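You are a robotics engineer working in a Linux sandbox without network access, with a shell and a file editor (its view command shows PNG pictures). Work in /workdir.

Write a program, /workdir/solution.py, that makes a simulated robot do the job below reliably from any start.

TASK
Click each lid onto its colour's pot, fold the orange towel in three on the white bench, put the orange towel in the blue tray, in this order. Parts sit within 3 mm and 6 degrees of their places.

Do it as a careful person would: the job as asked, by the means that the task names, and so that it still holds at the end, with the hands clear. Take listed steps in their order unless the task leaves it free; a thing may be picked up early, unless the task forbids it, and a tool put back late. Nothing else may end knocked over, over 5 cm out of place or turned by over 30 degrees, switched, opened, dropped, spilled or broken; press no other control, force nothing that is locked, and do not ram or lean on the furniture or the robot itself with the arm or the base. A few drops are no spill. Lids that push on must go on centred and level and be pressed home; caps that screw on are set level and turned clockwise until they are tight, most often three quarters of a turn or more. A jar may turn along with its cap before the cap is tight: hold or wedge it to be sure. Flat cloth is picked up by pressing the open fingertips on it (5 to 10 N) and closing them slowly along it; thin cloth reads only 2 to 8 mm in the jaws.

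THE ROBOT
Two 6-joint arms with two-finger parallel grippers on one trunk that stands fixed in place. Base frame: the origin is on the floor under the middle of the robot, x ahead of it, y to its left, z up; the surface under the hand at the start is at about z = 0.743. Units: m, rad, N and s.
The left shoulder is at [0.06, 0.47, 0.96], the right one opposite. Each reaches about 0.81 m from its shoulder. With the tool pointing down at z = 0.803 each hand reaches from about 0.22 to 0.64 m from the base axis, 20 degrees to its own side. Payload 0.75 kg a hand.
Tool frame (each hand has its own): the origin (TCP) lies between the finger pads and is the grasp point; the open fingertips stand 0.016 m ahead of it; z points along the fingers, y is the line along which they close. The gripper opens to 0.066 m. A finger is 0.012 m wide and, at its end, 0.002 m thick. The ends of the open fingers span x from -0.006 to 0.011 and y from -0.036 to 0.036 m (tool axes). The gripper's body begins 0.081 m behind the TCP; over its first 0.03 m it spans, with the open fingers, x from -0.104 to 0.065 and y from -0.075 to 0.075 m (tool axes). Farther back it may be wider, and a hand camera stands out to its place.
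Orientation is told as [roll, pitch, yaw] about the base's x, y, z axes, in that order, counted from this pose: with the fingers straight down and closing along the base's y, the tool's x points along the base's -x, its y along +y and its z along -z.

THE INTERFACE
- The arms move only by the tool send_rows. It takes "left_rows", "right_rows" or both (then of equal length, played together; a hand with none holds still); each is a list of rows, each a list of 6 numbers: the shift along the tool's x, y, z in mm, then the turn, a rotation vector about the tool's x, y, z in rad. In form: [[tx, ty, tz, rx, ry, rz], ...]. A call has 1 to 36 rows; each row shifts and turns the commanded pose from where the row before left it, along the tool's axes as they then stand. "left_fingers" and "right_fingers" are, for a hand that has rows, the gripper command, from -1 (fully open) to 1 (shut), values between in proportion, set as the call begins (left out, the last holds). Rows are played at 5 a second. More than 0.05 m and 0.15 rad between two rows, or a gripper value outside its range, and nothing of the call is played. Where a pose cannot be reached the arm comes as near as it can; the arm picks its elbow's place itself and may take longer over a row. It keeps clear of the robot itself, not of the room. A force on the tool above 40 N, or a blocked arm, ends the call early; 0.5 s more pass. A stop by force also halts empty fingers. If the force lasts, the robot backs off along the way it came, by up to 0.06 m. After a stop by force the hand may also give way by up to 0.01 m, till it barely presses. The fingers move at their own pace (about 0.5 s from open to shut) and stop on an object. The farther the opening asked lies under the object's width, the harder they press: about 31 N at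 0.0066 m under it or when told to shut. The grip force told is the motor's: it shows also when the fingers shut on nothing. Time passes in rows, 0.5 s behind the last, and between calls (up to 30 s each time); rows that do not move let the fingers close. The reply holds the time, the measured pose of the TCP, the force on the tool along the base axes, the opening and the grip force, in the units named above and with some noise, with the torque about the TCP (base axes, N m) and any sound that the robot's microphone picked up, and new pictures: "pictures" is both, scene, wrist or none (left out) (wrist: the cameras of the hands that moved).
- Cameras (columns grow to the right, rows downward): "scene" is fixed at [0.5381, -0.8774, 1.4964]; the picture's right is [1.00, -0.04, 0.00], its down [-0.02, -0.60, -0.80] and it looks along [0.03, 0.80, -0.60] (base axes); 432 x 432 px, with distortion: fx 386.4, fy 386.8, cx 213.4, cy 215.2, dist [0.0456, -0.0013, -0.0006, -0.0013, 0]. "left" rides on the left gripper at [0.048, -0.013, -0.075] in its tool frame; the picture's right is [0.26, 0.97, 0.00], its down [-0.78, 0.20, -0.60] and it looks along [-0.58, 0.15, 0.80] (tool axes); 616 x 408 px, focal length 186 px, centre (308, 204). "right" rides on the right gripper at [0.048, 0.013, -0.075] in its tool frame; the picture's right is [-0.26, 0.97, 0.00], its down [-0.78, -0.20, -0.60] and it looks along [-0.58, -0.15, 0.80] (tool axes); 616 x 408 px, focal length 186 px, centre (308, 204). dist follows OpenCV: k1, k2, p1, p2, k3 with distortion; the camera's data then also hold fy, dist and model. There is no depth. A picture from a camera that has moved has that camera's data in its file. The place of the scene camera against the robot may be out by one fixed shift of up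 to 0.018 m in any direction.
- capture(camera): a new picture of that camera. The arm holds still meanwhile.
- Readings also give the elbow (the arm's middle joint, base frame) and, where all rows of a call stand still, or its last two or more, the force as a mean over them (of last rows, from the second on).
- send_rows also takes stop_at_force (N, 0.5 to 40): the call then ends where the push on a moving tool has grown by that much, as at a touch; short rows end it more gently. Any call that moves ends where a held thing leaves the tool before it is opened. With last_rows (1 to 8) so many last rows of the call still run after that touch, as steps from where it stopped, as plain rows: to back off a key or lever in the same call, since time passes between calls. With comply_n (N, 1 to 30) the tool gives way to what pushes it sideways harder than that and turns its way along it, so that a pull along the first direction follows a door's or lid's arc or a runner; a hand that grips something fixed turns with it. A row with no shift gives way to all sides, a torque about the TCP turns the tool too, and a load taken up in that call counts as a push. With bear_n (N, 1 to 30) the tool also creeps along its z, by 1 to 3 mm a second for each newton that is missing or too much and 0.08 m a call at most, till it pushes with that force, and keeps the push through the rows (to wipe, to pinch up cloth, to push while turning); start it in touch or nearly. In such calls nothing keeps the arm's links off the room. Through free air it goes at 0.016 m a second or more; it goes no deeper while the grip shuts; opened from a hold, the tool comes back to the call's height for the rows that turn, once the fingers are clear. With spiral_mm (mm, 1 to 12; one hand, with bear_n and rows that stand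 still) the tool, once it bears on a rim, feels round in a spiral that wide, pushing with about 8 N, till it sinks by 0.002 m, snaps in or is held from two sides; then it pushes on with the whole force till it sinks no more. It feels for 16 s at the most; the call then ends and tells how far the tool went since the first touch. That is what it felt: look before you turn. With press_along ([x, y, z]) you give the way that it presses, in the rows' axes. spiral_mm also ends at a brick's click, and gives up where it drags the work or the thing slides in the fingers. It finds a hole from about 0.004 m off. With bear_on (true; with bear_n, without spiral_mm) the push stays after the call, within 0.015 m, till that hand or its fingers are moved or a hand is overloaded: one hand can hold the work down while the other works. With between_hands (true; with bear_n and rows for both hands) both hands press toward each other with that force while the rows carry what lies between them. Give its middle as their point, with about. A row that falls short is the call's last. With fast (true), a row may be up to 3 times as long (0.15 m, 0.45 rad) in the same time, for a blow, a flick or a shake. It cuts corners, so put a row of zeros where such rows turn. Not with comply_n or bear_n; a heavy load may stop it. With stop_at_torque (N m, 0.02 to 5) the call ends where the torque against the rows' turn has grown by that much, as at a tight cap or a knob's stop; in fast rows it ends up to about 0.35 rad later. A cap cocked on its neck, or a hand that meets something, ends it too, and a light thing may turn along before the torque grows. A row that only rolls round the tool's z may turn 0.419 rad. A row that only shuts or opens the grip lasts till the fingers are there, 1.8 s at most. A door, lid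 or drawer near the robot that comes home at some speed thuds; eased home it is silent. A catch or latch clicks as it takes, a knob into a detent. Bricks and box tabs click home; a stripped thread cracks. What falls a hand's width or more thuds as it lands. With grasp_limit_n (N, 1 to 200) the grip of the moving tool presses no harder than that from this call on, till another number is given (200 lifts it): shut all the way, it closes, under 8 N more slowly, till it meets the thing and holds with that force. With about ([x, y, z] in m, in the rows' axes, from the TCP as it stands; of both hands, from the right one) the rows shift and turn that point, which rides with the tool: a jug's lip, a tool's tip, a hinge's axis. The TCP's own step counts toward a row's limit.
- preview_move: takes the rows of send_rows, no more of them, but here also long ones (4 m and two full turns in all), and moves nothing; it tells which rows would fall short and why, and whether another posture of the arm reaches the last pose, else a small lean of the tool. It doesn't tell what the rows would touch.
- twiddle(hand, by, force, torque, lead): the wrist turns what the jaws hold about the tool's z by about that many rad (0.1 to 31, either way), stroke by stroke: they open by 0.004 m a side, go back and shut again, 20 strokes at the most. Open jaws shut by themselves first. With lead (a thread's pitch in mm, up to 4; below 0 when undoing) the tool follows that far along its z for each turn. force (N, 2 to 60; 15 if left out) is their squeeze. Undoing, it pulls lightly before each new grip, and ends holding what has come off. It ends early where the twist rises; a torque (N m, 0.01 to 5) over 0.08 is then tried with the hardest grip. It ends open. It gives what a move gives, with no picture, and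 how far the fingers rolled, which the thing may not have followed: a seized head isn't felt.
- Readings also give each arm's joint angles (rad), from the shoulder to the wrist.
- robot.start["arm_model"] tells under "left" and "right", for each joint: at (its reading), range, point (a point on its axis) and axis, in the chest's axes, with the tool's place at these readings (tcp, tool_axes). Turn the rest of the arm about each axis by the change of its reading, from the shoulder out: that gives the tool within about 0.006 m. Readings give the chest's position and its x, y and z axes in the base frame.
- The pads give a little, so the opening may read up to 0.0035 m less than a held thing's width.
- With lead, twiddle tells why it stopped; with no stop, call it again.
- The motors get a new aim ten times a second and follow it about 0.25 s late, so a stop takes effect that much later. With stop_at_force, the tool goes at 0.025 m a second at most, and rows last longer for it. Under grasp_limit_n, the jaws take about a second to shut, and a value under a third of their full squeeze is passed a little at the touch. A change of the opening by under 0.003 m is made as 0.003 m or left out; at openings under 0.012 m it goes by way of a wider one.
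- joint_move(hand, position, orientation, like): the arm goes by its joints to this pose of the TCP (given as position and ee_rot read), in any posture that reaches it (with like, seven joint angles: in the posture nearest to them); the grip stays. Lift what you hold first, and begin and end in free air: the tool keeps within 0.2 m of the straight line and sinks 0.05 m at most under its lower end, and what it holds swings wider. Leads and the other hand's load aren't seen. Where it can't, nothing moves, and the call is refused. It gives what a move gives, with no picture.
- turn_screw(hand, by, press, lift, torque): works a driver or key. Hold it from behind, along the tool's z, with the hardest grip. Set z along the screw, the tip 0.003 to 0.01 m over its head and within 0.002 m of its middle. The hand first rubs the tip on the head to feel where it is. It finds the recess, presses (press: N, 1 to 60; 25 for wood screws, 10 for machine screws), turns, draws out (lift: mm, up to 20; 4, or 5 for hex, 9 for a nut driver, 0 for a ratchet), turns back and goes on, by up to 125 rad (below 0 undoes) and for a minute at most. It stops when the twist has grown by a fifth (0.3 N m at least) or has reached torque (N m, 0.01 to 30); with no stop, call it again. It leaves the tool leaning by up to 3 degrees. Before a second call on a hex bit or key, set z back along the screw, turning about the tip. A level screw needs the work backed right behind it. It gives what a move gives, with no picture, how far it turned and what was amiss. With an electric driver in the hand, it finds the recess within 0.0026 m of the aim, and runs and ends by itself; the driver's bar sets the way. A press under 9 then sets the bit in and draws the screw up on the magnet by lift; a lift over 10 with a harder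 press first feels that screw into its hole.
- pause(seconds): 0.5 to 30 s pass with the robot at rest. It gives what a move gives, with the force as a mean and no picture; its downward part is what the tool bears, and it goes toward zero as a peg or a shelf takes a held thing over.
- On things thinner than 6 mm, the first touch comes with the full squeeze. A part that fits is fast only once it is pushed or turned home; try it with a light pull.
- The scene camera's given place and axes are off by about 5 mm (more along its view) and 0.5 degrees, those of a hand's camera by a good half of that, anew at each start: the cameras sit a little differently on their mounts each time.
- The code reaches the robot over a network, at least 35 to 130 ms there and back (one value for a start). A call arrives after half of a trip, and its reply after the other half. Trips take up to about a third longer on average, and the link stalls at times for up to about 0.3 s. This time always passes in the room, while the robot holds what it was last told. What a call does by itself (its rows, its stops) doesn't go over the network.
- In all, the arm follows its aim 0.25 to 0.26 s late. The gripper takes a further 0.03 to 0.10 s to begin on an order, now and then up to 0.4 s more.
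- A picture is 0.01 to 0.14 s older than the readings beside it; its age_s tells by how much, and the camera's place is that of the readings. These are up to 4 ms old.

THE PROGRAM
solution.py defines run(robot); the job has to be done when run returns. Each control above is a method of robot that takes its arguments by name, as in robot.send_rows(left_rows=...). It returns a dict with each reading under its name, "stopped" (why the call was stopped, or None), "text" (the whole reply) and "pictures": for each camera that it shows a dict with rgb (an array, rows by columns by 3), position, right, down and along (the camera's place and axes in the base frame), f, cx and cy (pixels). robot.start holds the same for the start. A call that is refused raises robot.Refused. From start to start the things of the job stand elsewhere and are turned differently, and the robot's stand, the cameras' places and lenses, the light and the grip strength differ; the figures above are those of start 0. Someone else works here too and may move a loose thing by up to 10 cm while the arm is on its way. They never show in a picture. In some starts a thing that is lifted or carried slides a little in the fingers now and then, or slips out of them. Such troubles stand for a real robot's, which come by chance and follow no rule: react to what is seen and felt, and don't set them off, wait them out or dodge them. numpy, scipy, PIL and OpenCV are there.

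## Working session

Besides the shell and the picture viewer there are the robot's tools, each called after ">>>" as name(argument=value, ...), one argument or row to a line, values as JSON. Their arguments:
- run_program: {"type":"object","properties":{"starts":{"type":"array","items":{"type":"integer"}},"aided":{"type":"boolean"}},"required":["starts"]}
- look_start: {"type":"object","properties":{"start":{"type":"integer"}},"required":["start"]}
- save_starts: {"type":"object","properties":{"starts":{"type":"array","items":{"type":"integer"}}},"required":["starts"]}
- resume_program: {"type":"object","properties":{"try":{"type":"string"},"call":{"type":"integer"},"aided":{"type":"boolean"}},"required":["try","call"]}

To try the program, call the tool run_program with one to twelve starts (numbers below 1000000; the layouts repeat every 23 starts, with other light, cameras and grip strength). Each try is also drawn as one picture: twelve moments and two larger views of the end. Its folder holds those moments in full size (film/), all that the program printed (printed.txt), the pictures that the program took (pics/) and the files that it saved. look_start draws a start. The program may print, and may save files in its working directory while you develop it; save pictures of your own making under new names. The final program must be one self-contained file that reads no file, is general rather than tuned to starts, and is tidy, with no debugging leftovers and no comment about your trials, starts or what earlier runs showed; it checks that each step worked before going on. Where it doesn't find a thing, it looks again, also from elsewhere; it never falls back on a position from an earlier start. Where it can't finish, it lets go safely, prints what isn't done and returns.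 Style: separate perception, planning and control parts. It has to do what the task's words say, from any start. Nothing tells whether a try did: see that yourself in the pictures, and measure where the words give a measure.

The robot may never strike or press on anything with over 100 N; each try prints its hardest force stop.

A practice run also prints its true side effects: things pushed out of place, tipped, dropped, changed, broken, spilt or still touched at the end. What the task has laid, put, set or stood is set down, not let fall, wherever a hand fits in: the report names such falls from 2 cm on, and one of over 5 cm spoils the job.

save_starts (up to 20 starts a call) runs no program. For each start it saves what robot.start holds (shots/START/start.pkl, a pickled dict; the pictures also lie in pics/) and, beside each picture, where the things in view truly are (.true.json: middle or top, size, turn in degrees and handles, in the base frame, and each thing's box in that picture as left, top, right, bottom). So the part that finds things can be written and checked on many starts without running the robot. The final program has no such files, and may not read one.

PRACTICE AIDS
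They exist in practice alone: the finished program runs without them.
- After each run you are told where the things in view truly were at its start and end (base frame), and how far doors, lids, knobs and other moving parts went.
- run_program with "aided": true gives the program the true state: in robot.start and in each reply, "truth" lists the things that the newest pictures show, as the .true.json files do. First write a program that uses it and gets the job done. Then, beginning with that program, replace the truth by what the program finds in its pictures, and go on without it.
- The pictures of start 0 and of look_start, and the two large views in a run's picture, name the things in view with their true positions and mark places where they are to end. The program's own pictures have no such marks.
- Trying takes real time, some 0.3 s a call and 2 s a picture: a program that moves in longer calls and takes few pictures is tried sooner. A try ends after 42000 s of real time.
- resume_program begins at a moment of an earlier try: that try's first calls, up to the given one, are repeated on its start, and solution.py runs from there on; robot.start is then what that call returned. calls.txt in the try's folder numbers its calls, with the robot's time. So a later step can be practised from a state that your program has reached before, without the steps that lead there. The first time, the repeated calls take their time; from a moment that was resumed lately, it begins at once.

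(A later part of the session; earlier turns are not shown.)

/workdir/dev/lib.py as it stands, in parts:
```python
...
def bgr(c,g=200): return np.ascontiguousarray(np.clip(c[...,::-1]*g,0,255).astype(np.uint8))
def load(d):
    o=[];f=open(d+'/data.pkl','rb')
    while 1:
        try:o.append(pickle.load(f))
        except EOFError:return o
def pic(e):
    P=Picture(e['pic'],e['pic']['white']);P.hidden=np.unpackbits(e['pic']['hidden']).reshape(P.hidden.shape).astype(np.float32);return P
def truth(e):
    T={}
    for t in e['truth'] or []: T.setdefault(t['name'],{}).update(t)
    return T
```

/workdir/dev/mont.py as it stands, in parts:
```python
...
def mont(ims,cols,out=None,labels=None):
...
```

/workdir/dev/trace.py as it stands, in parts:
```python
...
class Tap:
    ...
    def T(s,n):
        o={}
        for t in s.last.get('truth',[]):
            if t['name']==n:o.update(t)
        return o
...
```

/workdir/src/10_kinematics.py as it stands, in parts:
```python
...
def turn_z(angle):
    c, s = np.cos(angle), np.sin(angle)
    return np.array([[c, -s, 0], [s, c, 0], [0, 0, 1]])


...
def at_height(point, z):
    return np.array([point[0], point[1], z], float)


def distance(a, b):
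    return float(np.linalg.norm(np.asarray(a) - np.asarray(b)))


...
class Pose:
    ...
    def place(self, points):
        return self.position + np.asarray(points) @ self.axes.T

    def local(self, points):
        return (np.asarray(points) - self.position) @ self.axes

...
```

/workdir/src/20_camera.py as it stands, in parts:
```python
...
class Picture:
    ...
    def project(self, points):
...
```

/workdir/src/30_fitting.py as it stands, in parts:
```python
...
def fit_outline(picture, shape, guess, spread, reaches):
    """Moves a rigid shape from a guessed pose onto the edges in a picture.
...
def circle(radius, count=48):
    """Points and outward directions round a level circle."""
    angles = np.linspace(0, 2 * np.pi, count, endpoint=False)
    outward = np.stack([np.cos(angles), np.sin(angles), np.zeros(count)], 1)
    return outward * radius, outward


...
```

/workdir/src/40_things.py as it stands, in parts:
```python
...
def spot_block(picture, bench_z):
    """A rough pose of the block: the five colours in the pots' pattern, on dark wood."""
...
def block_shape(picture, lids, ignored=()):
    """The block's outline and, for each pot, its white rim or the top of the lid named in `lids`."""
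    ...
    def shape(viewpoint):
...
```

```bash
cd /workdir && cat src/30_fitting.py src/40_things.py
```

```text
# ======================================================================================
# Perception: fitting known outlines to a picture
# ======================================================================================

@dataclass
class Contour:
    """Points on an outline in the thing's own frame, and the detector that finds them in a picture."""
    points: np.ndarray
    tangents: np.ndarray
    outward: np.ndarray
    detect: Callable


@dataclass
class Fit(Pose):
    """A fitted pose, its covariance, and for each contour the share of its points that was confirmed."""
    covariance: np.ndarray = None
    support: np.ndarray = None


def peak_of(response, steps):
    """For each row, the place and height of its highest inner peak."""
    inner = response[:, 1:-1]
    peaks = np.where((inner >= response[:, :-2]) & (inner >= response[:, 2:]), inner, 0)
    rows, k = np.arange(len(response)), peaks.argmax(1)
    before, top, after = response[rows, k], response[rows, k + 1], response[rows, k + 2]
    between = np.clip(0.5 * (after - before) / np.maximum(2 * top - before - after, 1e-9), -0.5, 0.5)
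    return steps[k + 1] + between * (steps[1] - steps[0]), peaks[rows, k]


def step_detector(picture, channel, least, hidden=None):
    """Finds where a channel falls off most steeply outward, and there the place where the two colours mix evenly."""
    smooth = cv2.GaussianBlur(np.asarray(channel, np.float32), (0, 0), 0.8)
    clear = 1 - (picture.hidden if hidden is None else np.maximum(picture.hidden, hidden))

    def detect(pixels, normals, reach, _):
        steps = np.arange(-reach, reach + 0.01, 0.5)
        line = pixels[:, None] + normals[:, None] * steps[:, None]
        fall = sample(smooth, line - 1.5 * normals[:, None]) - sample(smooth, line + 1.5 * normals[:, None])
        offsets, strength = peak_of(fall, steps)
        edges = pixels + normals * offsets[:, None]
        profile = sample(picture.colour, edges[:, None] + normals[:, None] * np.linspace(-2.25, 2.25, 10)[:, None])
        profile = profile - profile[:, -1:]
        inside = np.sum(profile * profile[:, :1], -1) / (np.sum(profile[:, :1] ** 2, -1) + 1e-6)
        offsets = offsets + np.clip(0.5 * np.clip(inside, 0, 1).sum(1) - 2.5, -1, 1)
        return offsets, (strength > least) & (sample(clear, edges) > 0.99)
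    return detect


def ridge_detector(channel, hidden, width, least):
    """Finds the middle of a bright line of the given width in metres."""
    smooth = cv2.GaussianBlur(np.asarray(channel, np.float32), (0, 0), 0.7)

    def detect(pixels, normals, reach, pixels_per_metre):
        steps = np.arange(-reach, reach + 0.01, 0.5)
        line = pixels[:, None] + normals[:, None] * steps[:, None]
        side = (normals * np.maximum(width * pixels_per_metre, 2.0)[:, None])[:, None]
        middle = (sample(smooth, line - side / 4) + sample(smooth, line) + sample(smooth, line + side / 4)) / 3
        rise = middle - np.maximum(sample(smooth, line - side), sample(smooth, line + side))
        offsets, strength = peak_of(middle * (ndimage.maximum_filter1d(rise, 3) > least), steps)
        return offsets, (strength > 0) & (sample(1 - hidden, pixels + normals * offsets[:, None]) > 0.99)
    return detect


def match_contour(picture, contour, pose, reach):
    """Edge pixels found near a contour, their normals, and which of them count."""
    points = pose.place(contour.points)
    pixels = picture.project(points)
    tangents = picture.project(points + 1e-4 * contour.tangents @ pose.axes.T) - pixels
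    normals = unit(tangents[:, ::-1] * [1, -1])
    scale = np.sum((picture.project(points + 1e-4 * contour.outward @ pose.axes.T) - pixels) * normals, 1) / 1e-4
    normals *= np.sign(scale)[:, None]
    offsets, found = contour.detect(pixels, normals, reach, np.abs(scale))
    edges = pixels + normals * offsets[:, None]
    return edges, normals, found & picture.shows(edges, 5)


def fit_outline(picture, shape, guess, spread, reaches):
    """Moves a rigid shape from a guessed pose onto the edges in a picture.

    `shape` gives the contours as seen from a viewpoint in the thing's frame, `spread` is the guess's
    uncertainty (three shifts, three turns) and `reaches` are the search ranges of the rounds in pixels.
    """
    pose = Fit(guess.position.copy(), guess.axes.copy())
    prior = np.diag(1 / np.square(spread))
    for reach in reaches:
        contours = shape(pose.local(picture.position))
        edges, normals, found = map(np.concatenate, zip(*[match_contour(picture, c, pose, reach) for c in contours]))
        model = np.concatenate([c.points for c in contours])
        scale = max(reach / 5, 0.6)
        for _ in range(4):
            points = pose.place(model)
            pixels = picture.project(points)
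            miss = np.sum((pixels - edges) * normals, 1)
            slope = np.stack([np.sum((picture.project(points + 1e-5 * e) - pixels) * normals, 1) / 1e-5
                              for e in np.eye(3)], 1)
            jacobian = np.hstack([slope, np.cross(points - pose.position, slope)])
            weighted = jacobian.T * (found / (1 + (miss / scale) ** 2) / (2 * scale) ** 2)
            strayed = np.r_[pose.position - guess.position, turn_vector(pose.axes @ guess.axes.T)]
            pose.covariance = np.linalg.inv(weighted @ jacobian + prior)
            change = -pose.covariance @ (weighted @ miss + prior @ strayed)
            pose.position, pose.axes = pose.position + change[:3], turn(change[3:]) @ pose.axes
    confirmed = np.split(found & (np.abs(miss) < 1.5), np.cumsum([len(c.points) for c in contours])[:-1])
    pose.support = np.array([part.mean() for part in confirmed])
    return pose


def circle(radius, count=48):
    """Points and outward directions round a level circle."""
    angles = np.linspace(0, 2 * np.pi, count, endpoint=False)
    outward = np.stack([np.cos(angles), np.sin(angles), np.zeros(count)], 1)
    return outward * radius, outward


def rectangle(half, count=24, corner=0.02):
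    """Points and outward directions along the sides of a level rectangle, without its corners."""
    points, outward = [], []
    for normal in ([1, 0, 0], [0, 1, 0], [-1, 0, 0], [0, -1, 0]):
        along = np.cross(UP, normal) * (at_height(half, 0) - corner)
        points.append(at_height(half, 0) * normal + np.linspace(-1, 1, count)[:, None] * along)
        outward.append(np.tile(np.array(normal, float), (count, 1)))
    return np.concatenate(points), np.concatenate(outward)


def prism_contour(base, height, viewpoint, detect):
    """The silhouette of an upright prism: its foot where a wall faces the viewer, else its top."""
    points, outward = base
    faces_away = np.sum((viewpoint - points) * outward, 1) < 0
    return Contour(points + np.outer(faces_away, UP * height), np.cross(UP, outward), outward, detect)


# ======================================================================================
# Perception: the fingers, the tray, the pot block and the lids
# ======================================================================================

FINGER_EDGES = (((-0.002, 0.0331, 0.012), (-0.0186, 0.0368, -0.045), (-1, -1, 0)),
                ((0.0015, 0.0328, 0.016), (0.0075, 0.0328, 0.016), (0, -1, 1)),
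                ((0.0095, 0.0355, 0.013), (0.0172, 0.0469, -0.02), (1, 0, 0)))
FINGER_BODY = np.array([(-0.001, 0, 0.016), (0.009, 0, 0.016), (0.009, 0.002, 0.016), (0.023, 0.022, -0.044),
                        (0.023, 0.003, -0.044), (-0.024, 0.004, -0.064), (0.024, 0.003, -0.066),
                        (0.025, 0.05, -0.066), (-0.024, 0.05, -0.066)])


def find_camera_mount(picture):
    """The hand camera's true pose in the tool frame, from the open fingers in a picture given in that frame."""
    detect = step_detector(picture, -np.minimum(picture.colour.max(-1), 0.7), 0.08)
    contours = [Contour(np.linspace(a, b, 14) * side, np.tile(unit(np.subtract(b, a)) * side, (14, 1)),
                        np.tile(unit(outward) * side, (14, 1)), detect)
                for a, b, outward in FINGER_EDGES for side in ([1, 1, 1], [1, -1, 1])]
    fit = fit_outline(picture, lambda _: contours, Pose(np.zeros(3), np.eye(3)), [0.004] * 3 + [0.004] * 3,
                      (30, 20, 10, 5, 3))
    told = Pose(picture.position, picture.axes)
    return fit.relative(told) if fit.support.mean() > 0.7 else told


def finger_mask(picture, tool, opening):
    """The pixels that the hand's own fingers cover."""
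    mask = np.zeros(picture.rgb.shape[:2], np.uint8)
    for side in ([1, 1, 1], [1, -1, 1]):
        pixels = picture.project(tool.place((FINGER_BODY + [0, opening / 2, 0]) * side))
        cv2.fillConvexPoly(mask, cv2.convexHull(np.clip(pixels, -2e4, 2e4).round().astype(np.int32)), 1)
    return morph(mask, cv2.MORPH_DILATE, 3).astype(np.float32)


def spot_tray(picture, bench_z):
    """A rough pose of the tray, if the picture shows nearly all of it."""
    view = TopView(picture, bench_z + TRAY_HEIGHT / 2, cell=0.003)
    blue = morph(has_hue(view.colour, "blue", 0.35, 0.3), cv2.MORPH_OPEN, 2)
    for region in regions(blue, 2 * TRAY_HALF.prod() / view.cell ** 2):
        centre, sides, angle = cv2.minAreaRect(view.grid[region].astype(np.float32))
        if np.allclose(sorted(sides), 2 * TRAY_HALF[::-1], atol=0.07):
            return Pose(at_height(centre, bench_z), turn_z(wrap(np.radians(angle + 90 * (sides[0] < sides[1])), np.pi)))
    return None


def fit_tray(picture, guess, spread):
    detect = step_detector(picture, np.clip(purity(picture.colour, "blue"), 0.1, 0.28), 0.08)
    base = rectangle(TRAY_HALF)
    fit = fit_outline(picture, lambda viewpoint: [prism_contour(base, TRAY_HEIGHT, viewpoint, detect)],
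                      guess, spread, search_reaches(picture, guess, spread))
    return fit if fit.support[0] > 0.4 else None


def search_reaches(picture, guess, spread, most=45):
    """Search ranges in pixels that narrow from the guess's uncertainty to the edge's own blur."""
    first = np.clip(2 * spread[0] * picture.focal[0] / distance(guess.position, picture.position), 5, most)
    return np.geomspace(first, 2.5, 6)


def spot_block(picture, bench_z):
    """A rough pose of the block: the five colours in the pots' pattern, on dark wood."""
    view = TopView(picture, bench_z + POT_HEIGHT - 0.008, cell=0.004)
    layers = np.stack([cv2.blur((has_hue(view.colour, name, 0.42, 0.28) & view.seen).astype(np.float32), (7, 7))
                       for name in LID_COLOURS], -1)
    layers = np.maximum(np.sqrt(np.abs(layers)), 0.3 * ~view.seen[..., None])
    wood = cv2.blur(((view.colour.max(-1) < 0.6) & view.seen).astype(np.float32), (35, 35))
    best = (0.0, None)
    for yaw in np.radians(np.arange(0, 90, 5)):
        shifts = np.round(POT_SPOTS @ turn_z(yaw).T / view.cell).astype(int)
        at_spots = np.stack([np.roll(layers, -shift[1::-1], (0, 1)) for shift in shifts])
        score = np.minimum(at_spots.max(0).mean(-1), at_spots.max(-1).mean(0)) * np.minimum(0.5 + 2 * wood, 1)
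        if score.max() > best[0]:
            centre = view.grid[np.unravel_index(score.argmax(), score.shape)]
            best = (score.max(), Pose(at_height(centre, bench_z), turn_z(yaw)))
    return best[1] if best[0] > 0.47 else None


def block_shape(picture, lids, ignored=()):
    """The block's outline and, for each pot, its white rim or the top of the lid named in `lids`."""
    value = picture.colour.min(-1)
    vivid = morph(np.ptp(picture.colour, axis=-1) > 0.3, cv2.MORPH_DILATE, 3)
    edge = step_detector(picture, -np.minimum(value, 0.7), 0.12, vivid)
    rim = ridge_detector(value, picture.hidden, POT_RIM_WIDTH, 0.07)
    tops = {pot: step_detector(picture, purity(picture.colour, name), 0.1) for pot, name in lids.items()}

    def shape(viewpoint):
        contours = []
        for pot, spot in enumerate(POT_SPOTS):
            if pot in tops:
                points, outward = circle(LID_RADIUS - 0.0004)
                points = points + at_height(spot, SEATED_LID_TOP)
                far = np.sum((viewpoint - points) * outward, 1) < 0
                contours.append(Contour(points[far], np.cross(UP, outward[far]), outward[far], tops[pot]))
            else:
                points, outward = circle(POT_RIM_RADIUS)
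                contours.append(Contour(points + at_height(spot, POT_HEIGHT), np.cross(UP, outward), outward, rim))
        contours.append(prism_contour(rectangle(BLOCK_HALF, 16, 0.006), BLOCK_THICKNESS, viewpoint, edge))
        return [contour for pot, contour in enumerate(contours) if pot not in ignored]
    return shape


def pot_colours(picture, block):
    """For each lid colour, how much of each pot's mouth shows that colour."""
    mouth = np.concatenate([circle(radius, 16)[0] for radius in (0.004, 0.009, 0.014)])
    pixels = picture.project(block.place(POT_SPOTS[:, None] + mouth + UP * (POT_HEIGHT - 0.004)))
    colour, seen = sample(picture.colour, pixels), sample(1 - picture.hidden, pixels)
    return np.array([(has_hue(colour, name) * seen).mean(1) for name in LID_COLOURS])


def spot_lid(picture, bench_z, name, block):
    """A rough place of a lid that lies loose on the bench."""
    view = TopView(picture, bench_z + LID_HEIGHT * 0.6)
    mask = morph(has_hue(view.colour, name, 0.25, 0.3) & view.seen, cv2.MORPH_OPEN, 5)
    full = np.pi * (LID_RADIUS / view.cell) ** 2
    best = (0.0, None)
    for region in regions(mask, 0.45 * full):
        places = view.grid[region]
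        centre = at_height(places.mean(0), bench_z)
        if len(places) > 2.4 * full or np.ptp(places, axis=0).max() > 0.095 or hides(picture, block, centre + UP * 0.01):
            continue
        around = view.at(view.colour, centre + circle(0.045)[0])
        on_white = np.mean((around.min(-1) > 0.45) & (hsv(around)[1] < 0.22))
        score = on_white * min(len(places) / full, 1) * purity(view.colour[region], name).mean()
        if on_white > 0.25 and score > best[0]:
            best = (score, centre)
    return best[1]


def hides(picture, block, point):
    """Whether the block with its pots stands between the camera and a point."""
    if block is None:
        return False
    solids = [at_height(BLOCK_HALF, 0) * np.sign(POT_SPOTS[1:])]
    solids += [np.concatenate([circle(LID_RADIUS, 12)[0] + at_height(spot, z) for z in (0.01, 0.065)])
               for spot in POT_SPOTS]
    pixel = tuple(map(float, picture.project(point)))
    return any(cv2.pointPolygonTest(cv2.convexHull(picture.project(block.place(solid)).astype(np.float32)), pixel,
                                    False) >= 0 for solid in solids)


def fit_lid(picture, name, guess, spread):
    """The pose of a lid, by the middle of its underside."""
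    detect = step_detector(picture, purity(picture.colour, name), 0.08)
    base = circle(LID_RADIUS - 0.0004, 64)
    fit = fit_outline(picture, lambda viewpoint: [prism_contour(base, LID_HEIGHT, viewpoint, detect)],
                      guess, spread, search_reaches(picture, guess, spread, 16))
    return fit if fit.support[0] > 0.3 else None
```

```bash
cd /workdir && cat src/60_control.py dev/trace.py dev/exp3.py dev/lib.py dev/t_cal.py dev/ed.py
```

```text
# ======================================================================================
# Control: the two soft arms
# ======================================================================================

class Arm:
    """One arm: its readings, its last goal and command, and what has been learnt about its errors.

    The joints sag and stick, so a command has to lead the goal by an amount that depends on the posture and
    on the way each joint is turning. `offsets` are the true joint angles less the read ones.
    """

    SAG = np.array([0.0, 0.042, 0.028, 0.06, 0.06, 0.0])
    STICK = np.array([0.0035, 0.0, 0.002, 0.003, 0.004, 0.0035])
    STICK_UNDER_LOAD = np.array([0.0, 0.03, 0.027, 0.0, 0.0, 0.0])

    def __init__(self, name, start):
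        self.name = name
        self.kinematics = Kinematics(1 if name == "left" else -1, start["arm_model"][name], start["chest position"])
        self.offsets = np.zeros(6)
        self.sense = np.zeros(6)
        self.trim = np.zeros((2, 6))
        self.read(start)
        self.goal = self.pose
        self.command = Pose(*self.kinematics.forward(self.joints + 0.7 * self.lead(self.joints)))
        self.mount = None
        self.white = None

    def read(self, reply):
        axes = Rotation.from_euler("xyz", reply[self.name + "_ee_rot"]).as_matrix() @ FINGERS_DOWN
        self.reading = Pose(np.array(reply[self.name + "_position"]), axes)
        self.joints = self.kinematics.inverse(*self.reading)
        self.force = np.array(reply.get(self.name + "_mean force", reply[self.name + "_force"]))
        self.opening = reply[self.name + "_opening"]

    @property
    def pose(self):
        """Where the tool truly is, as far as the calibration tells."""
        return Pose(*self.kinematics.forward(self.joints + self.offsets))

    def recalibrate(self, offsets):
        joints = self.kinematics.inverse(*self.goal) - self.offsets
        self.offsets = offsets
        self.goal = Pose(*self.kinematics.forward(joints + offsets))

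    def lead(self, joints):
        axes, points, _, tool = self.kinematics.frames(joints)
        lever = -np.cross(axes, points[3] + tool @ [0.02, 0, 0.07] - points)[:, 2]
        trim = self.trim.mean(0) + self.sense * (self.trim[1] - self.trim[0]) / 2
        return self.sense * (self.STICK + self.STICK_UNDER_LOAD * np.abs(lever)) - self.SAG * lever + trim

    def row_to(self, goal):
        """The row that takes the command on to where it holds the tool at the next goal."""
        joints = self.kinematics.inverse(*goal)
        self.sense = np.clip(self.sense + wrap(joints - self.kinematics.inverse(*self.goal)) / 0.0008, -1, 1)
        command = Pose(*self.kinematics.forward(joints - self.offsets + self.lead(joints)))
        step = self.command.relative(command)
        self.goal, self.command = goal, command
        return [float(v) for v in np.r_[1000 * step.position, turn_vector(step.axes)]]

    def learn(self, gain):
        """After a move through free air: what each joint fell short is added to its lead in that sense."""
        short = np.clip(wrap(self.kinematics.inverse(*self.goal) - self.offsets - self.joints), -0.015, 0.015)
        share = 0.65 + 0.35 * np.stack([-self.sense, self.sense])
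        self.trim = np.clip(self.trim + gain * share * short, -0.04, 0.04)


class Rig:
    """Moves the arms along paths, works the fingers and takes calibrated pictures."""

    FULL_OPENING = 0.066

    def __init__(self, robot):
        self.robot = robot
        self.left, self.right = Arm("left", robot.start), Arm("right", robot.start)
        self.arms = (self.left, self.right)
        self.scene_white = None
        self.heard = ""

    def move(self, paths, speed=0.19, opening=None, rest=0, free=True, **options):
        """Takes each arm through its poses, all in step and easing in and out. False if it was stopped."""
        goals = timed_goals({arm: [arm.goal] + list(poses) for arm, poses in paths.items()}, speed)
        if opening is not None:
            options.update({arm.name + "_fingers": 1 - 2 * opening / self.FULL_OPENING for arm in paths})
        count = len(next(iter(goals.values())))
        self.heard = ""
        for first in range(0, count + rest, 36):
            steps = np.minimum(np.arange(first, min(first + 36, count + rest)), count - 1)
            rows = {arm.name + "_rows": [arm.row_to(poses[k]) for k in steps] for arm, poses in goals.items()}
            reply = self.robot.send_rows(**rows, **options)
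            self.heard += reply["text"]
            for arm in self.arms:
                arm.read(reply)
            if reply["stopped"]:
                for arm in paths:
                    arm.goal, arm.command = arm.pose, arm.reading
                return False
        if free:
            for arm in paths:
                arm.learn(0.9 if count < 4 else 0.4)
        return True

    def go(self, arm, *poses, **options):
        return self.move({arm: poses}, **options)

    def settle(self, arm, goal, tolerance, tries=4):
        """Goes to a pose in free air and corrects what the joints leave over."""
        for attempt in range(tries):
            if attempt or distance(arm.pose.position, goal.position) < 0.01:
                arm.goal = arm.pose
            self.go(arm, goal)
            if np.linalg.norm((arm.pose.position - goal.position) * [1, 1, 0.4]) < tolerance:
                break

    def grip(self, arms, opening, rest=1, **options):
        return self.move({arm: [arm.goal] for arm in arms}, opening=opening, rest=rest, free=False, **options)

    def scene_picture(self):
        picture = Picture(self.robot.capture(camera="scene")["pictures"]["scene"], self.scene_white)
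        self.scene_white = picture.white
        return picture

    def hand_picture(self, arm):
        picture = Picture(self.robot.capture(camera=arm.name)["pictures"][arm.name], arm.white)
        if arm.mount is None:
            arm.white = picture.white
            picture.position, picture.axes = arm.reading.relative(Pose(picture.position, picture.axes))
            arm.mount = find_camera_mount(picture)
        picture.position, picture.axes = arm.pose.carry(arm.mount)
        picture.hidden = finger_mask(picture, arm.pose, arm.opening)
        return picture


def timed_goals(paths, speed):
    """Samples paths with equally many poses at five goals a second, with a gentle start and end."""
    lengths = np.max([[max(distance(a.position, b.position), 0.33 * np.linalg.norm(turn_vector(a.axes.T @ b.axes)), 1e-6)
                       for a, b in zip(poses, poses[1:])] for poses in paths.values()], axis=0)
    marks = np.r_[0, np.cumsum(lengths)]
    for count in itertools.count(1):
        k = np.arange(count)
        steps = np.minimum(np.minimum(0.015 * (k + 1), 0.003 * 2.6 ** np.minimum(k[::-1], 9)), speed / 5)
        if steps.sum() >= marks[-1]:
            break
    where = np.interp(np.cumsum(steps) / steps.sum() * marks[-1], marks, np.arange(len(marks)))
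    legs = np.minimum(where.astype(int), len(lengths) - 1)
    return {arm: [poses[k].toward(poses[k + 1], w - k) for k, w in zip(legs, where)] for arm, poses in paths.items()}


# ---- development only ----
import pickle
np.set_printoptions(suppress=True,precision=4,linewidth=200)
class Tap:
    "records calls; TAP.say writes to log.txt"
    def __init__(s,robot):
        s.r=robot; s.start=robot.start; s.Refused=robot.Refused; s.last=robot.start; s.n=0; s.f=open('log.txt','w'); s.data=[]; s.t=0; s.pk=open('data.pkl','wb')
        globals()['TAP']=s
    def __getattr__(s,k):
        def call(**kw):
            r=getattr(s.r,k)(**kw); s.n+=1; s.last=r; s.t=r.get('time',s.t)
            if r['stopped']: s.say('STOPPED',r['stopped'])
            for l in r['text'].split('\n'):
                if not l.startswith(('left_','right_','time','chest','left joints','right joints','taken','stopped')): s.say('TEXT',l[:200])
            return r
        return call
    def say(s,*a): print('#%d %.0fs'%(s.n,s.t),*a,file=s.f,flush=True)
    def keep(s,**kw): pickle.dump(dict(kw,n=s.n),s.pk); s.pk.flush()
    def T(s,n):
        o={}
        for t in s.last.get('truth',[]):
            if t['name']==n:o.update(t)
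        return o
def picdata(P): return dict(rgb=P.rgb.astype(np.uint8),position=P.position,right=P.axes[:,0],down=P.axes[:,1],along=P.axes[:,2],f=P.focal[0],fy=P.focal[1],cx=P.centre[0]+.5,cy=P.centre[1]+.5,dist=P.dist,white=P.white,hidden=np.packbits(P.hidden>0))
_hp=Rig.hand_picture;_sp=Rig.scene_picture
def hp(s,arm):
    P=_hp(s,arm); TAP.keep(kind='pic',cam=arm.name,pic=picdata(P),joints=arm.joints,pose=tuple(arm.pose),opening=arm.opening,truth=TAP.last.get('truth')); return P
def sp(s):
    P=_sp(s); TAP.keep(kind='pic',cam='scene',pic=picdata(P),truth=TAP.last.get('truth')); return P
Rig.hand_picture=hp;Rig.scene_picture=sp
def run(robot):
    robot=Tap(robot); rig=Rig(robot); L,R=rig.arms
    T={t['name']:robot.T(t['name']) for t in robot.start['truth']}
    z0=T['blue tray']['foot_top_z'][0]
    for a in rig.arms: rig.hand_picture(a)
    rng=np.random.default_rng(1)
    def view(a,p,yaw,tilt):
        p=np.array(p)
        for t in np.arange(tilt,1.2,.05):
            A=turn_z(heading(p-a.kinematics.shoulder))@turn_y(-t)@turn_z(yaw)@FINGERS_DOWN
            if a.kinematics.margin(p,A)>.12: break
        else: return
        g=Pose(p,A); rig.go(a,g); robot.say(a.name,p,'err',(a.pose.position-p)*1000,((a.kinematics.inverse(*g)-a.joints)*1000).round(),a.sense.round(1)); rig.hand_picture(a); return g
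    t=np.array(T['blue tray']['centre']);b=np.array(T['paint pot block']['centre'])
    for d,yaw,tilt in(((-.16,0,.2),0,0),((0,0,.22),0,0),((.15,0,.2),0,.4),((0,0,.2),1.2,0),((0.05,0.2,.2),0,0),((0.1,0.28,.2),0,.7),((-.15,0.3,.2),0,0),((-.12,0.2,.2),-1.4,0),((-0.05,0,.25),0,.5)):
        view(R,t+d,yaw,tilt)
    view(L,[.35,.4,z0+.25],0,0); view(L,[.33,t[1]+.4,z0+.22],-.5,0);view(L,[.45,t[1]+.33,z0+.22],0,.7)
    for n in LID_COLOURS:
        if n+' pot lid' in T: 
            c=np.array(T[n+' pot lid']['centre']); view(L,c+[0,0,.11],0,0)
    for yaw,tilt in((0,0),(1,0),(0,.6)): g=view(L,b+[0,0,.1],yaw,tilt) or g
    for i in range(6):
        g2=g.shifted(rng.normal(0,.003,3)); n=robot.n; rig.settle(L,g2,.0005); robot.say('settle',robot.n-n,(L.pose.position-g2.position)*1000); rig.hand_picture(L)
    rig.grip([L],0,rest=3)
    obs=[np.array(v['centre'][:2]) for k,v in T.items() if 'lid' in k]
    for r,tilt in((.3,0),(.52,0),(.66,.5)):
        for h in np.linspace(-.6,.3,60):
            p=L.kinematics.shoulder[:2]+direction(h)*r
            if min(distance(p,o) for o in obs)>.07 and distance(p,b[:2])>.19 and distance(p,T['orange towel']['centre'][:2])>.16 and p[1]<t[1]+.83: break
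        else: continue
        A=turn_z(h)@turn_y(-tilt)@FINGERS_DOWN; g=Pose(at_height(p,z0)-A[:,2]*.016,A)
        rig.go(L,g.raised(.12),g.raised(.012))
        for d in np.arange(0,.05,.004):
            rig.go(L,g.raised(-d),free=False,rest=2)
            qc=L.kinematics.inverse(*L.command); robot.keep(kind='press',q=L.joints,qc=qc,F=L.force,M=robot.last['left_torque'])
            robot.say('press',r,d.round(3),(L.pose.position-g.position)*1000,L.force,robot.last['left_torque'],((L.joints-qc)*1000).round())
            if np.linalg.norm(L.force)>24: break
        rig.go(L,g.raised(.12))
import glob,pickle,json,sys
sys.path.insert(0,'/workdir/dev')
from mont import mont
for f in sorted(glob.glob('/workdir/src/*.py')): exec(compile(open(f).read(),f,'exec'))
np.set_printoptions(suppress=True,precision=3,linewidth=170)
def shot(s):
    d=pickle.load(open(f'/workdir/shots/{s}/start.pkl','rb'));T={}
    for cam in ['scene','left','right']:
        for t in json.load(open(f'/workdir/shots/{s}/pics/000_{cam}.true.json'))['things']: T.setdefault(t['name'],{}).update(t)
    return d,T
def bgr(c,g=200): return np.ascontiguousarray(np.clip(c[...,::-1]*g,0,255).astype(np.uint8))
def load(d):
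    o=[];f=open(d+'/data.pkl','rb')
    while 1:
        try:o.append(pickle.load(f))
        except EOFError:return o
def pic(e):
    P=Picture(e['pic'],e['pic']['white']);P.hidden=np.unpackbits(e['pic']['hidden']).reshape(P.hidden.shape).astype(np.float32);return P
def truth(e):
    T={}
    for t in e['truth'] or []: T.setdefault(t['name'],{}).update(t)
    return T
from lib import *
st=shot(0)[0]
K={h:Arm(h,st).kinematics for h in('left','right')}
for d in sorted(glob.glob('/workdir/runs/007*')):
    D=load(d); S={'left':[],'right':[]}
    for e in D:
        if e['kind']!='pic': continue
        P=pic(e);T=truth(e)
        for n in('blue tray','paint pot block'):
            if n not in T or 'centre' not in T[n]: continue
            t=T[n];z=t['foot_top_z'][0]; g=Pose(at_height(t['centre'],z),turn_z(np.radians(t['yaw']+90)))
            if distance(g.position,P.position)>(.6 if n=='blue tray' else .4): continue
            if n=='blue tray': f=fit_tray(P,g,[.04,.04,.03,.07,.07,.07])
            else:
                b=spot_block(P,z); f=b and fit_outline(P,block_shape(P,{}),b,[.008,.008,.02,.08,.08,.08],(14,11,8,6,4,3,2.5))
                if f and f.support.mean()<.35: f=None
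            if f: S[e['cam']].append((e['joints'],Pose(*e['pose']).relative(f),g,f,n))
    for h,s in S.items():
        def res(x,raw=False):
            o=[]
            for q,loc,g,f,n in s:
                ax,pts,_,tl=K[h].frames(q);G=-np.cross(ax,pts[3]+tl@[0.02,0,0.07]-pts)[:,2]
                tool=Pose(*K[h].forward(q+x[:6])); w=tool.carry(loc)
                rv=turn_vector(w.axes@g.axes.T@turn_z(-np.pi/2*np.round((heading(w.axes[:,0])-heading(g.axes[:,0]))/(np.pi/2))))
                dp=w.position-g.position+np.cross(rv,tool.position-g.position)
                o.append(np.r_[dp*1000,np.degrees(rv)])
            o=np.array(o)
            return o if raw else (o/[2,2,2,.5,.5,.5]).ravel()
        x=least_squares(res,np.zeros(6),loss='soft_l1').x; r=res(x,True)
        print(d[-8:],h,len(s),'offs',np.degrees(x).round(1),'before',np.sqrt((res(0*x,True)**2).mean(0)).round(1),'after rms',r.std(0).round(1),'max',abs(r).max(0).round(1))
        if 'start10' in d and h=='left':
            for a,b in zip(r,s): print('   ',a.round(1),b[3].support.round(1),b[4][:5])
def sub(f,a,b,n=1):
    f='/workdir/src/'+f if not f.startswith('/') else f
    import glob; f=glob.glob(f+'*')[0]
    s=open(f).read(); assert s.count(a)>=1 and (n==0 or s.count(a)==n),(f,a[:60],s.count(a)); open(f,'w').write(s.replace(a,b))
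def cut(f,a,b,new):
    "replace from marker a up to (not including) marker b"
    import glob; f=glob.glob('/workdir/src/'+f+'*')[0]
    s=open(f).read(); i=s.index(a); j=s.index(b,i+1) if b else len(s); open(f,'w').write(s[:i]+new+s[j:])
```

```bash
cd /workdir && cat dev/mont.py && python dev/mont.py view/a.jpg 2 1.3 shots/0/pics/000_scene.png shots/3/pics/000_scene.png shots/0/pics/000_left.png shots/0/pics/000_right.png && cat shots/3/pics/000_scene.true.json | head -c 5000
```

```text
import sys,cv2,numpy as np,os
# usage: mont.py out cols scale files...
def mont(ims,cols,out=None,labels=None):
    H=max(i.shape[0] for i in ims);W=max(i.shape[1] for i in ims)
    rows=-(-len(ims)//cols)
    M=np.zeros((rows*H,cols*W,3),np.uint8)
    for k,i in enumerate(ims):
        if i.ndim==2: i=np.dstack([i]*3)
        i=np.ascontiguousarray(i).copy()
        if labels: 
            cv2.putText(i,str(labels[k]),(3,14),0,0.5,(0,0,0),3); cv2.putText(i,str(labels[k]),(3,14),0,0.5,(0,255,255),1)
        M[k//cols*H:k//cols*H+i.shape[0],k%cols*W:k%cols*W+i.shape[1]]=i
    if out: cv2.imwrite(out,M,[1,92])
    return M
if __name__=='__main__':
    out,cols,sc=sys.argv[1],int(sys.argv[2]),float(sys.argv[3])
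    fs=sys.argv[4:]
    mont([cv2.resize(cv2.imread(f),None,fx=sc,fy=sc,interpolation=cv2.INTER_CUBIC if sc>1 else cv2.INTER_AREA) for f in fs],cols,out,[os.path.basename(f)[:-4] for f in fs])
{"time_s": 0.0, "things": [{"name": "paint pot block", "centre": [0.644, 0.385, 0.776], "size": [0.17, 0.17, 0.054], "yaw": -5.0, "tilt": 0, "foot_top_z": [0.749, 0.803], "box": [276, 110, 332, 158]}, {"name": "purple pot lid", "centre": [0.312, 0.243, 0.757], "size": [0.049, 0.049, 0.016], "yaw": 24.0, "tilt": 0, "foot_top_z": [0.749, 0.765], "box": [205, 133, 218, 145]}, {"name": "green pot lid", "centre": [0.449, 0.458, 0.757], "size": [0.049, 0.049, 0.016], "yaw": 62.0, "tilt": 0, "foot_top_z": [0.749, 0.765], "box": [255, 106, 268, 118]}, {"name": "yellow pot lid", "centre": [0.355, 0.417, 0.757], "size": [0.049, 0.049, 0.016], "yaw": -38.0, "tilt": 0, "foot_top_z": [0.749, 0.765], "box": [230, 108, 242, 118]}, {"name": "red pot lid", "centre": [0.467, 0.259, 0.757], "size": [0.049, 0.049, 0.016], "yaw": 123.0, "tilt": 0, "foot_top_z": [0.749, 0.765], "box": [245, 140, 258, 152]}, {"name": "blue pot lid", "centre": [0.371, 0.56, 0.757], "size": [0.049, 0.049, 0.016], "yaw": -52.0, "tilt": 0, "foot_top_z": [0.749, 0.765], "box": [245, 88, 257, 98]}, {"name": "orange towel", "centre": [0.475, 0.085, 0.768], "corners": [[0.373, 0.135, 0.783], [0.499, -0.05, 0.751], [0.587, 0.062, 0.769], [0.558, 0.148, 0.763]], "top_z": 0.801, "own_corners": [[0.387, 0.092, 0.75], [0.488, 0.17, 0.785], [0.559, 0.129, 0.75], [0.499, -0.05, 0.751]], "lies_open": 0.28, "box": [214, 155, 270, 210]}, {"name": "white bench", "top": [0.573, 0.055, 0.749], "size": [1.18, 0.68], "yaw": -91.0}, {"name": "blue tray", "top": [0.449, -0.314, 0.753], "size": [0.2, 0.36], "yaw": -91.0}, {"name": "blue tray", "centre":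 [0.449, -0.314, 0.766], "size": [0.21, 0.37, 0.035], "yaw": -91.0, "tilt": 0, "foot_top_z": [0.749, 0.784], "box": [123, 222, 258, 316]}]}
```

View /workdir/view/a.jpg

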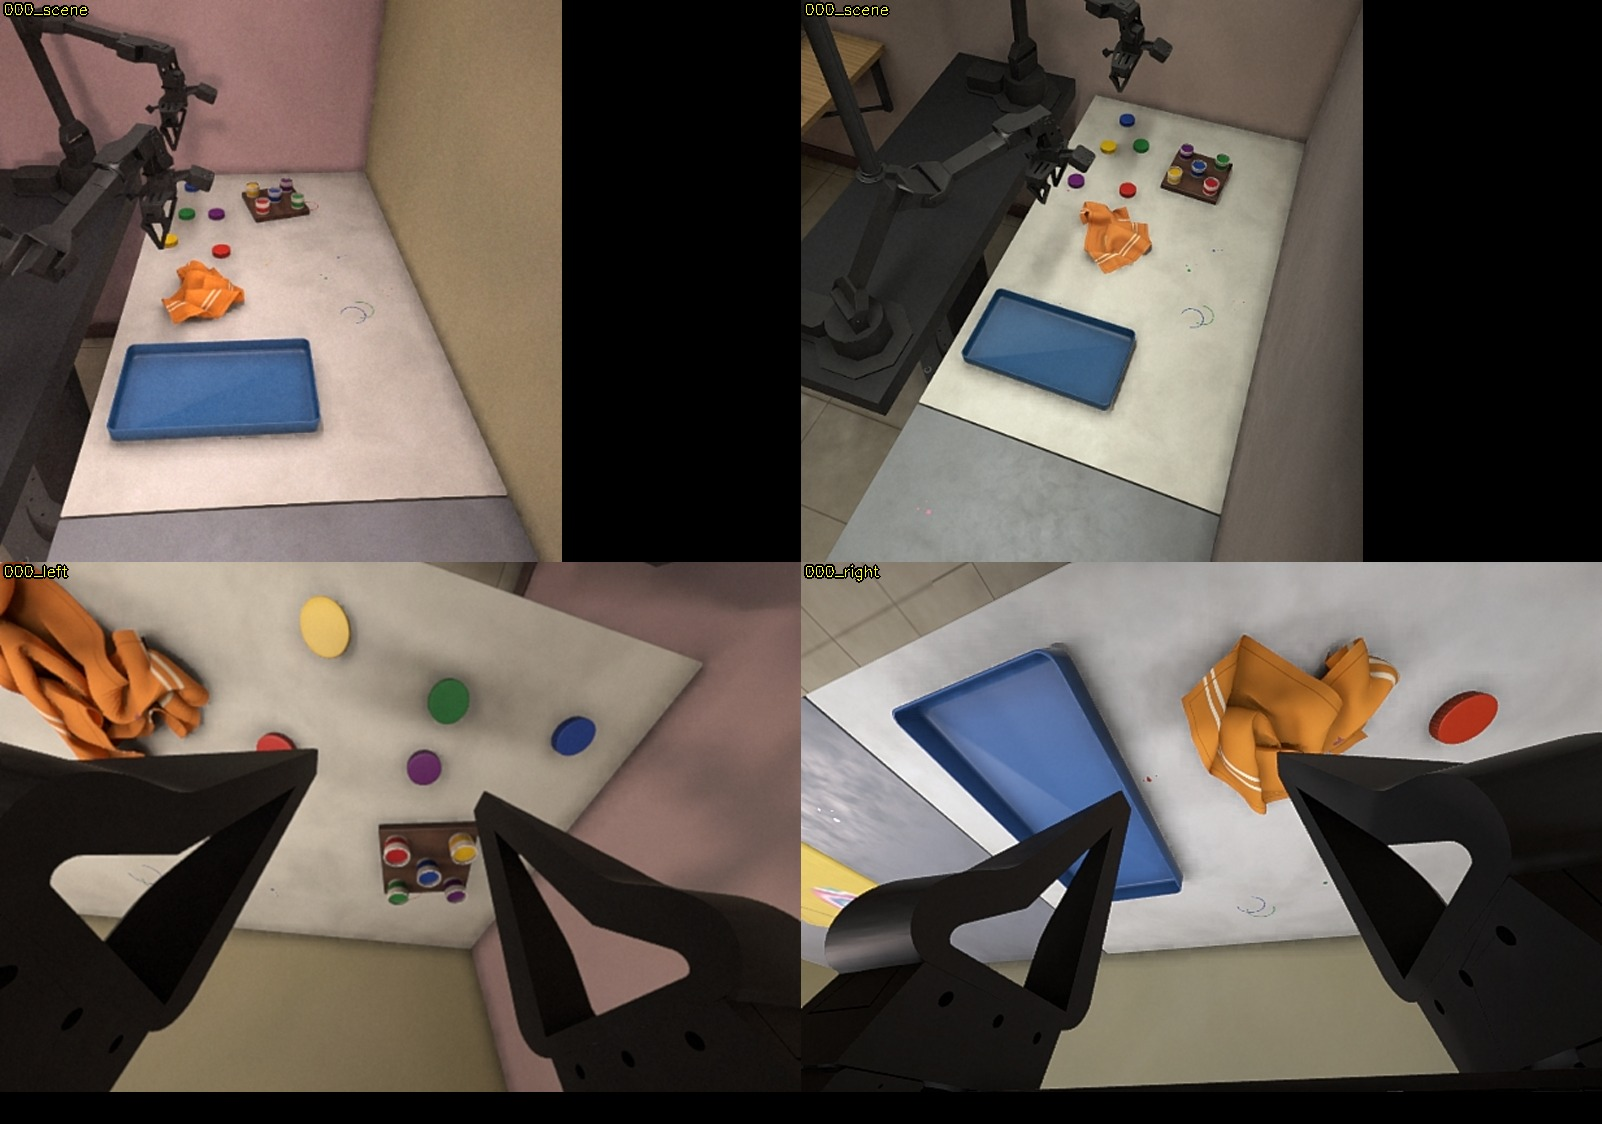

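```bash
cd /workdir/dev && cat >> lib.py <<'EOF'
def draw(P,shape,f,im=None,col=(0,255,0),k=1):
    im=cv2.resize(bgr(P.colour),None,fx=k,fy=k,interpolation=cv2.INTER_CUBIC) if im is None else im
    for c in shape(f.local(P.position)):
        for p in (P.project(f.place(c.points))+.5)*k-.5:
            if abs(p).max()<5000: cv2.circle(im,tuple((p*16).round().astype(int).tolist()),14,col,-1,cv2.LINE_AA,4)
    return im
def crop(im,c,r):
    c=np.round(c).astype(int); im=cv2.copyMakeBorder(im,2000,2000,2000,2000,cv2.BORDER_CONSTANT); c=np.clip(c,-1000,2500)+2000
    return im[c[1]-r:c[1]+r,c[0]-r:c[0]+r].copy()
EOF
cat > t_cal2.py <<'EOF'
from lib import *
ims=[];lab=[]
for d in sorted(glob.glob('/workdir/runs/007*'))[:2]:
    D=load(d)
    for e in D:
        if e['kind']!='pic' or e['cam']!='left': continue
        P=pic(e);T=truth(e);n='paint pot block'
        if n not in T or 'centre' not in T[n]: print('none');continue
        t=T[n];z=t['foot_top_z'][0]; g=Pose(at_height(t['centre'],z),turn_z(np.radians(t['yaw']+90)))
        b=spot_block(P,z); sh=block_shape(P,{}); f=b and fit_outline(P,sh,b,[.008,.008,.02,.08,.08,.08],(14,11,8,6,4,3,2.5))
        print(d[-7:],e['n'],round(distance(g.position,P.position),2),b and b.position-g.position,f and f.support.round(1))
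        im=draw(P,sh,g,col=(0,0,255))
        if f: draw(P,sh,f,im)
        if len(lab)<24: ims.append(cv2.resize(im,None,fx=.7,fy=.7,interpolation=cv2.INTER_AREA));lab.append(e['n'])
mont(ims[:16],4,'/workdir/view/a.jpg',lab)
EOF
python t_cal2.py
```

```text
start10 1 0.5 [-0.036 -0.029  0.   ] [1.  0.4 0.8 0.9 0.4 0.7]
start10 22 0.47 [ 0.024 -0.025  0.   ] [1.  0.2 1.  0.  0.2 0.5]
start10 24 0.45 [-0.064 -0.021  0.   ] [0.4 0.  0.  0.1 0.2 0.3]
start10 26 0.39 None None
start10 28 0.31 [-0.016  0.011  0.   ] [0.2 0.  0.  0.6 0.3 0.5]
start10 30 0.4 [-0.1   -0.021  0.   ] [0.  0.2 0.1 0.  0.  0. ]
start10 32 0.36 None None
start10 34 0.41 [-0.016  0.027  0.   ] [0.4 0.  0.  0.4 0.2 0.3]
start10 36 0.43 [0.044 0.083 0.   ] [0.1 0.  0.1 0.1 0.2 0.1]
start10 38 0.21 [ 0.    -0.013  0.   ] [1.  0.2 0.6 0.7 0.4 0.3]
start10 40 0.2 [-0.004 -0.009  0.   ] [1.  0.4 0.5 0.4 0.4 0. ]
start10 42 0.18 [ 0.008 -0.001  0.   ] [1.  0.2 0.  0.3 0.3 0.2]
start10 46 0.18 [ 0.008 -0.001  0.   ] [1.  0.2 0.  0.2 0.3 0.2]
start10 51 0.18 [ 0.008 -0.001  0.   ] [1.  0.3 0.  0.3 0.3 0.2]
start10 55 0.18 [ 0.008 -0.001  0.   ] [1.  0.3 0.  0.3 0.3 0. ]
start10 60 0.18 [ 0.008 -0.001  0.   ] [1.  0.1 0.  0.2 0.3 0.2]
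start10 65 0.18 [0.008 0.003 0.   ] [1.  0.4 0.  0.3 0.3 0. ]
start10 68 0.18 [ 0.008 -0.001  0.   ] [0.8 0.2 0.  0.2 0.3 0.2]
start19 1 0.54 [-0.001 -0.02   0.   ] [1.  0.7 0.9 0.4 0.3 0.5]
start19 22 0.53 [-0.017 -0.008  0.   ] [0.8 0.5 1.  0.3 0.2 0.8]
start19 24 0.56 None None
start19 26 0.52 None None
start19 28 0.43 [-0.037  0.008  0.   ] [0.  0.3 0.  0.  0.3 0.1]
start19 30 0.43 [-0.065  0.004  0.   ] [0.  0.  0.4 0.1 0.1 0.1]
start19 32 0.32 None None
start19 34 0.4 None None
start19 36 0.31 None None
start19 38 0.19 [-0.001 -0.004  0.   ] [1.  1.  0.1 0.4 0.4 0. ]
start19 40 0.2 [-0.001  0.     0.   ] [1.  0.3 0.5 0.6 0.2 0.2]
start19 42 0.18 [-0.001  0.     0.   ] [1.  0.4 0.  0.5 0.3 0. ]
start19 47 0.18 [-0.001  0.     0.   ] [0.9 0.4 0.  0.6 0.3 0.1]
start19 52 0.18 [-0.001  0.     0.   ] [0.9 0.4 0.  0.6 0.3 0. ]
start19 57 0.18 [-0.001  0.     0.   ] [1.  0.4 0.  0.5 0.3 0. ]
start19 62 0.18 [-0.001  0.     0.   ] [1.  0.4 0.  0.5 0.3 0. ]
start19 64 0.18 [0.003 0.    0.   ] [0.9 0.4 0.  0.5 0.3 0. ]
start19 66 0.18 [0.003 0.    0.   ] [1.  0.4 0.  0.6 0.4 0. ]
```

View /workdir/view/a.jpg

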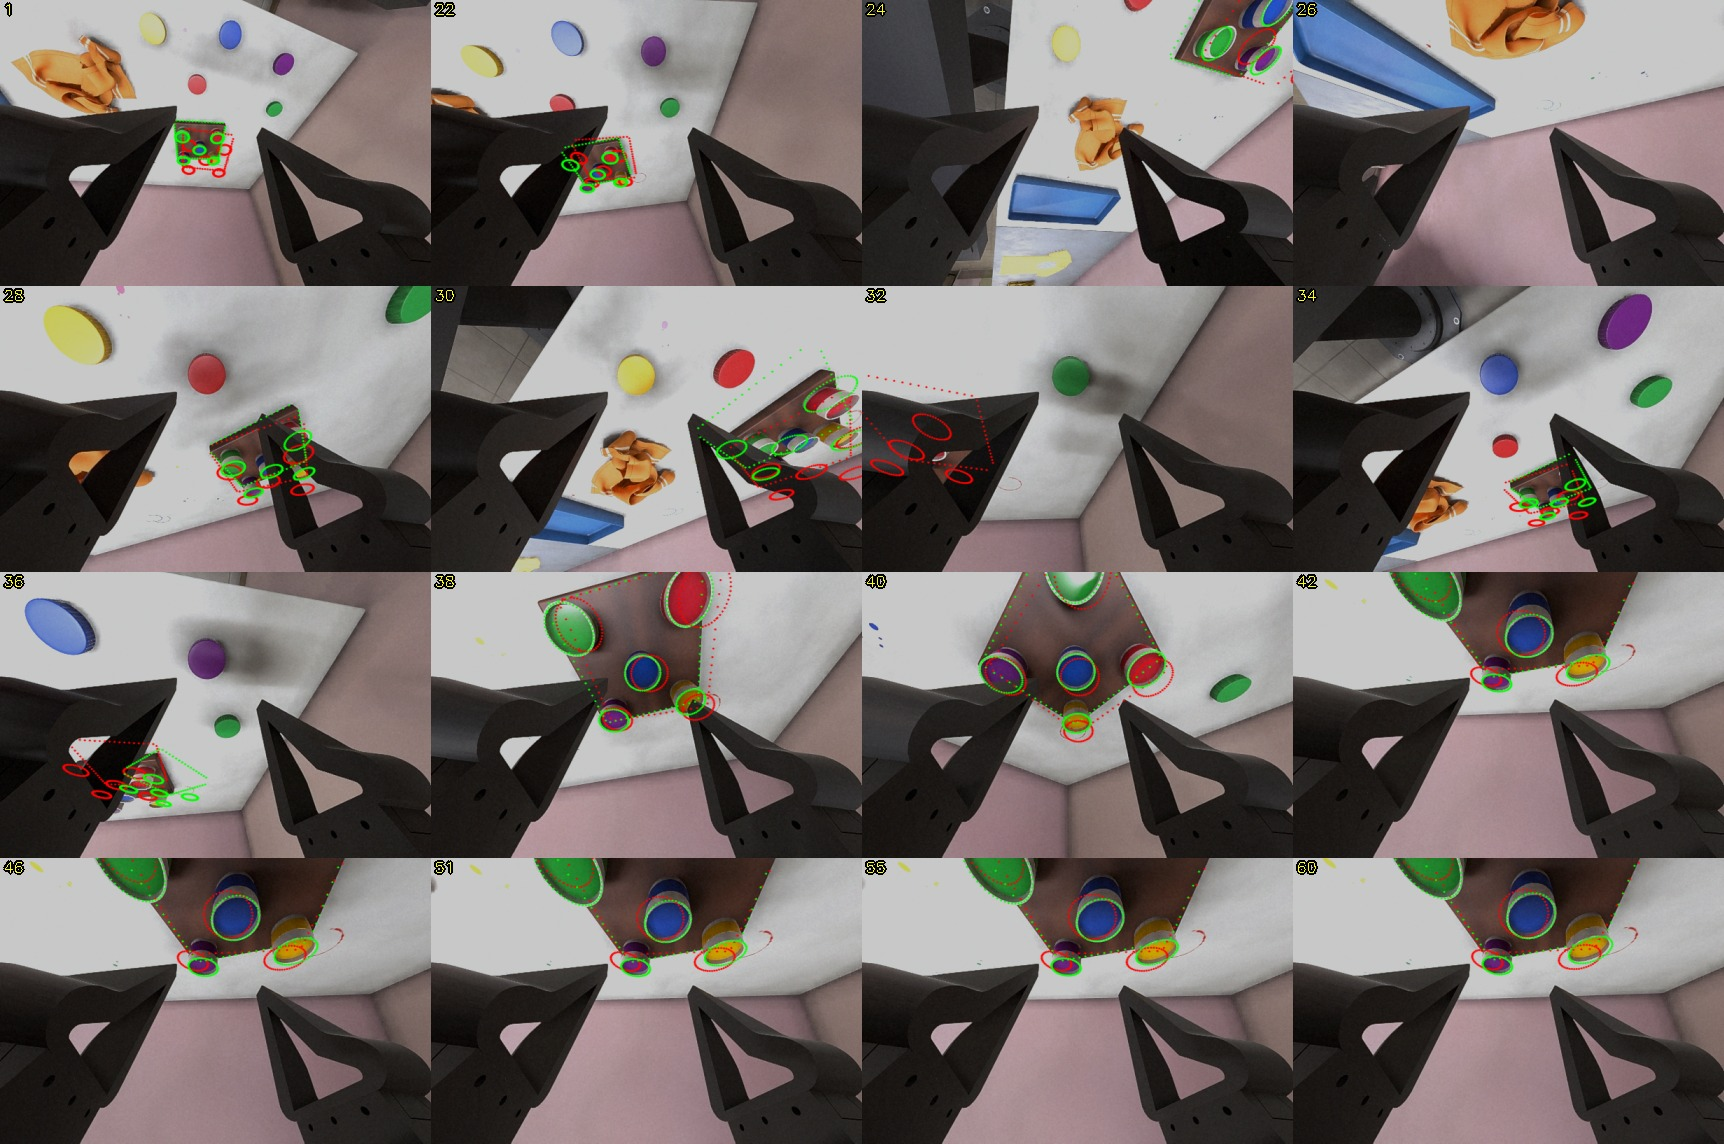

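```bash
cd /workdir/dev && cat > t_cal3.py <<'EOF'
from lib import *
import lib
ims=[];lab=[]
for d,ns in (('007_start10',(38,40,24)),('007_start19',(38,)),):
    D=load('/workdir/runs/'+d)
    for e in D:
        if e['kind']!='pic' or e['n'] not in ns: continue
        P=pic(e);T=truth(e);n='paint pot block'
        t=T[n];z=t['foot_top_z'][0]; g=Pose(at_height(t['centre'],z),turn_z(np.radians(t['yaw']+90)))
        b=spot_block(P,z); sh=block_shape(P,{}); f=b and fit_outline(P,block_shape(P,{},(5,)),b,[.008,.008,.02,.08,.08,.08],(14,11,8,6,4,3,2.5))
        im=draw(P,sh,f,k=3)
        ims.append(crop(im,P.project(f.position)*3,380)[100:660]);lab.append(e['n'])
mont(ims[:16],2,'/workdir/view/a.jpg',lab)
EOF
python t_cal3.py
```

```text
(no output)
```

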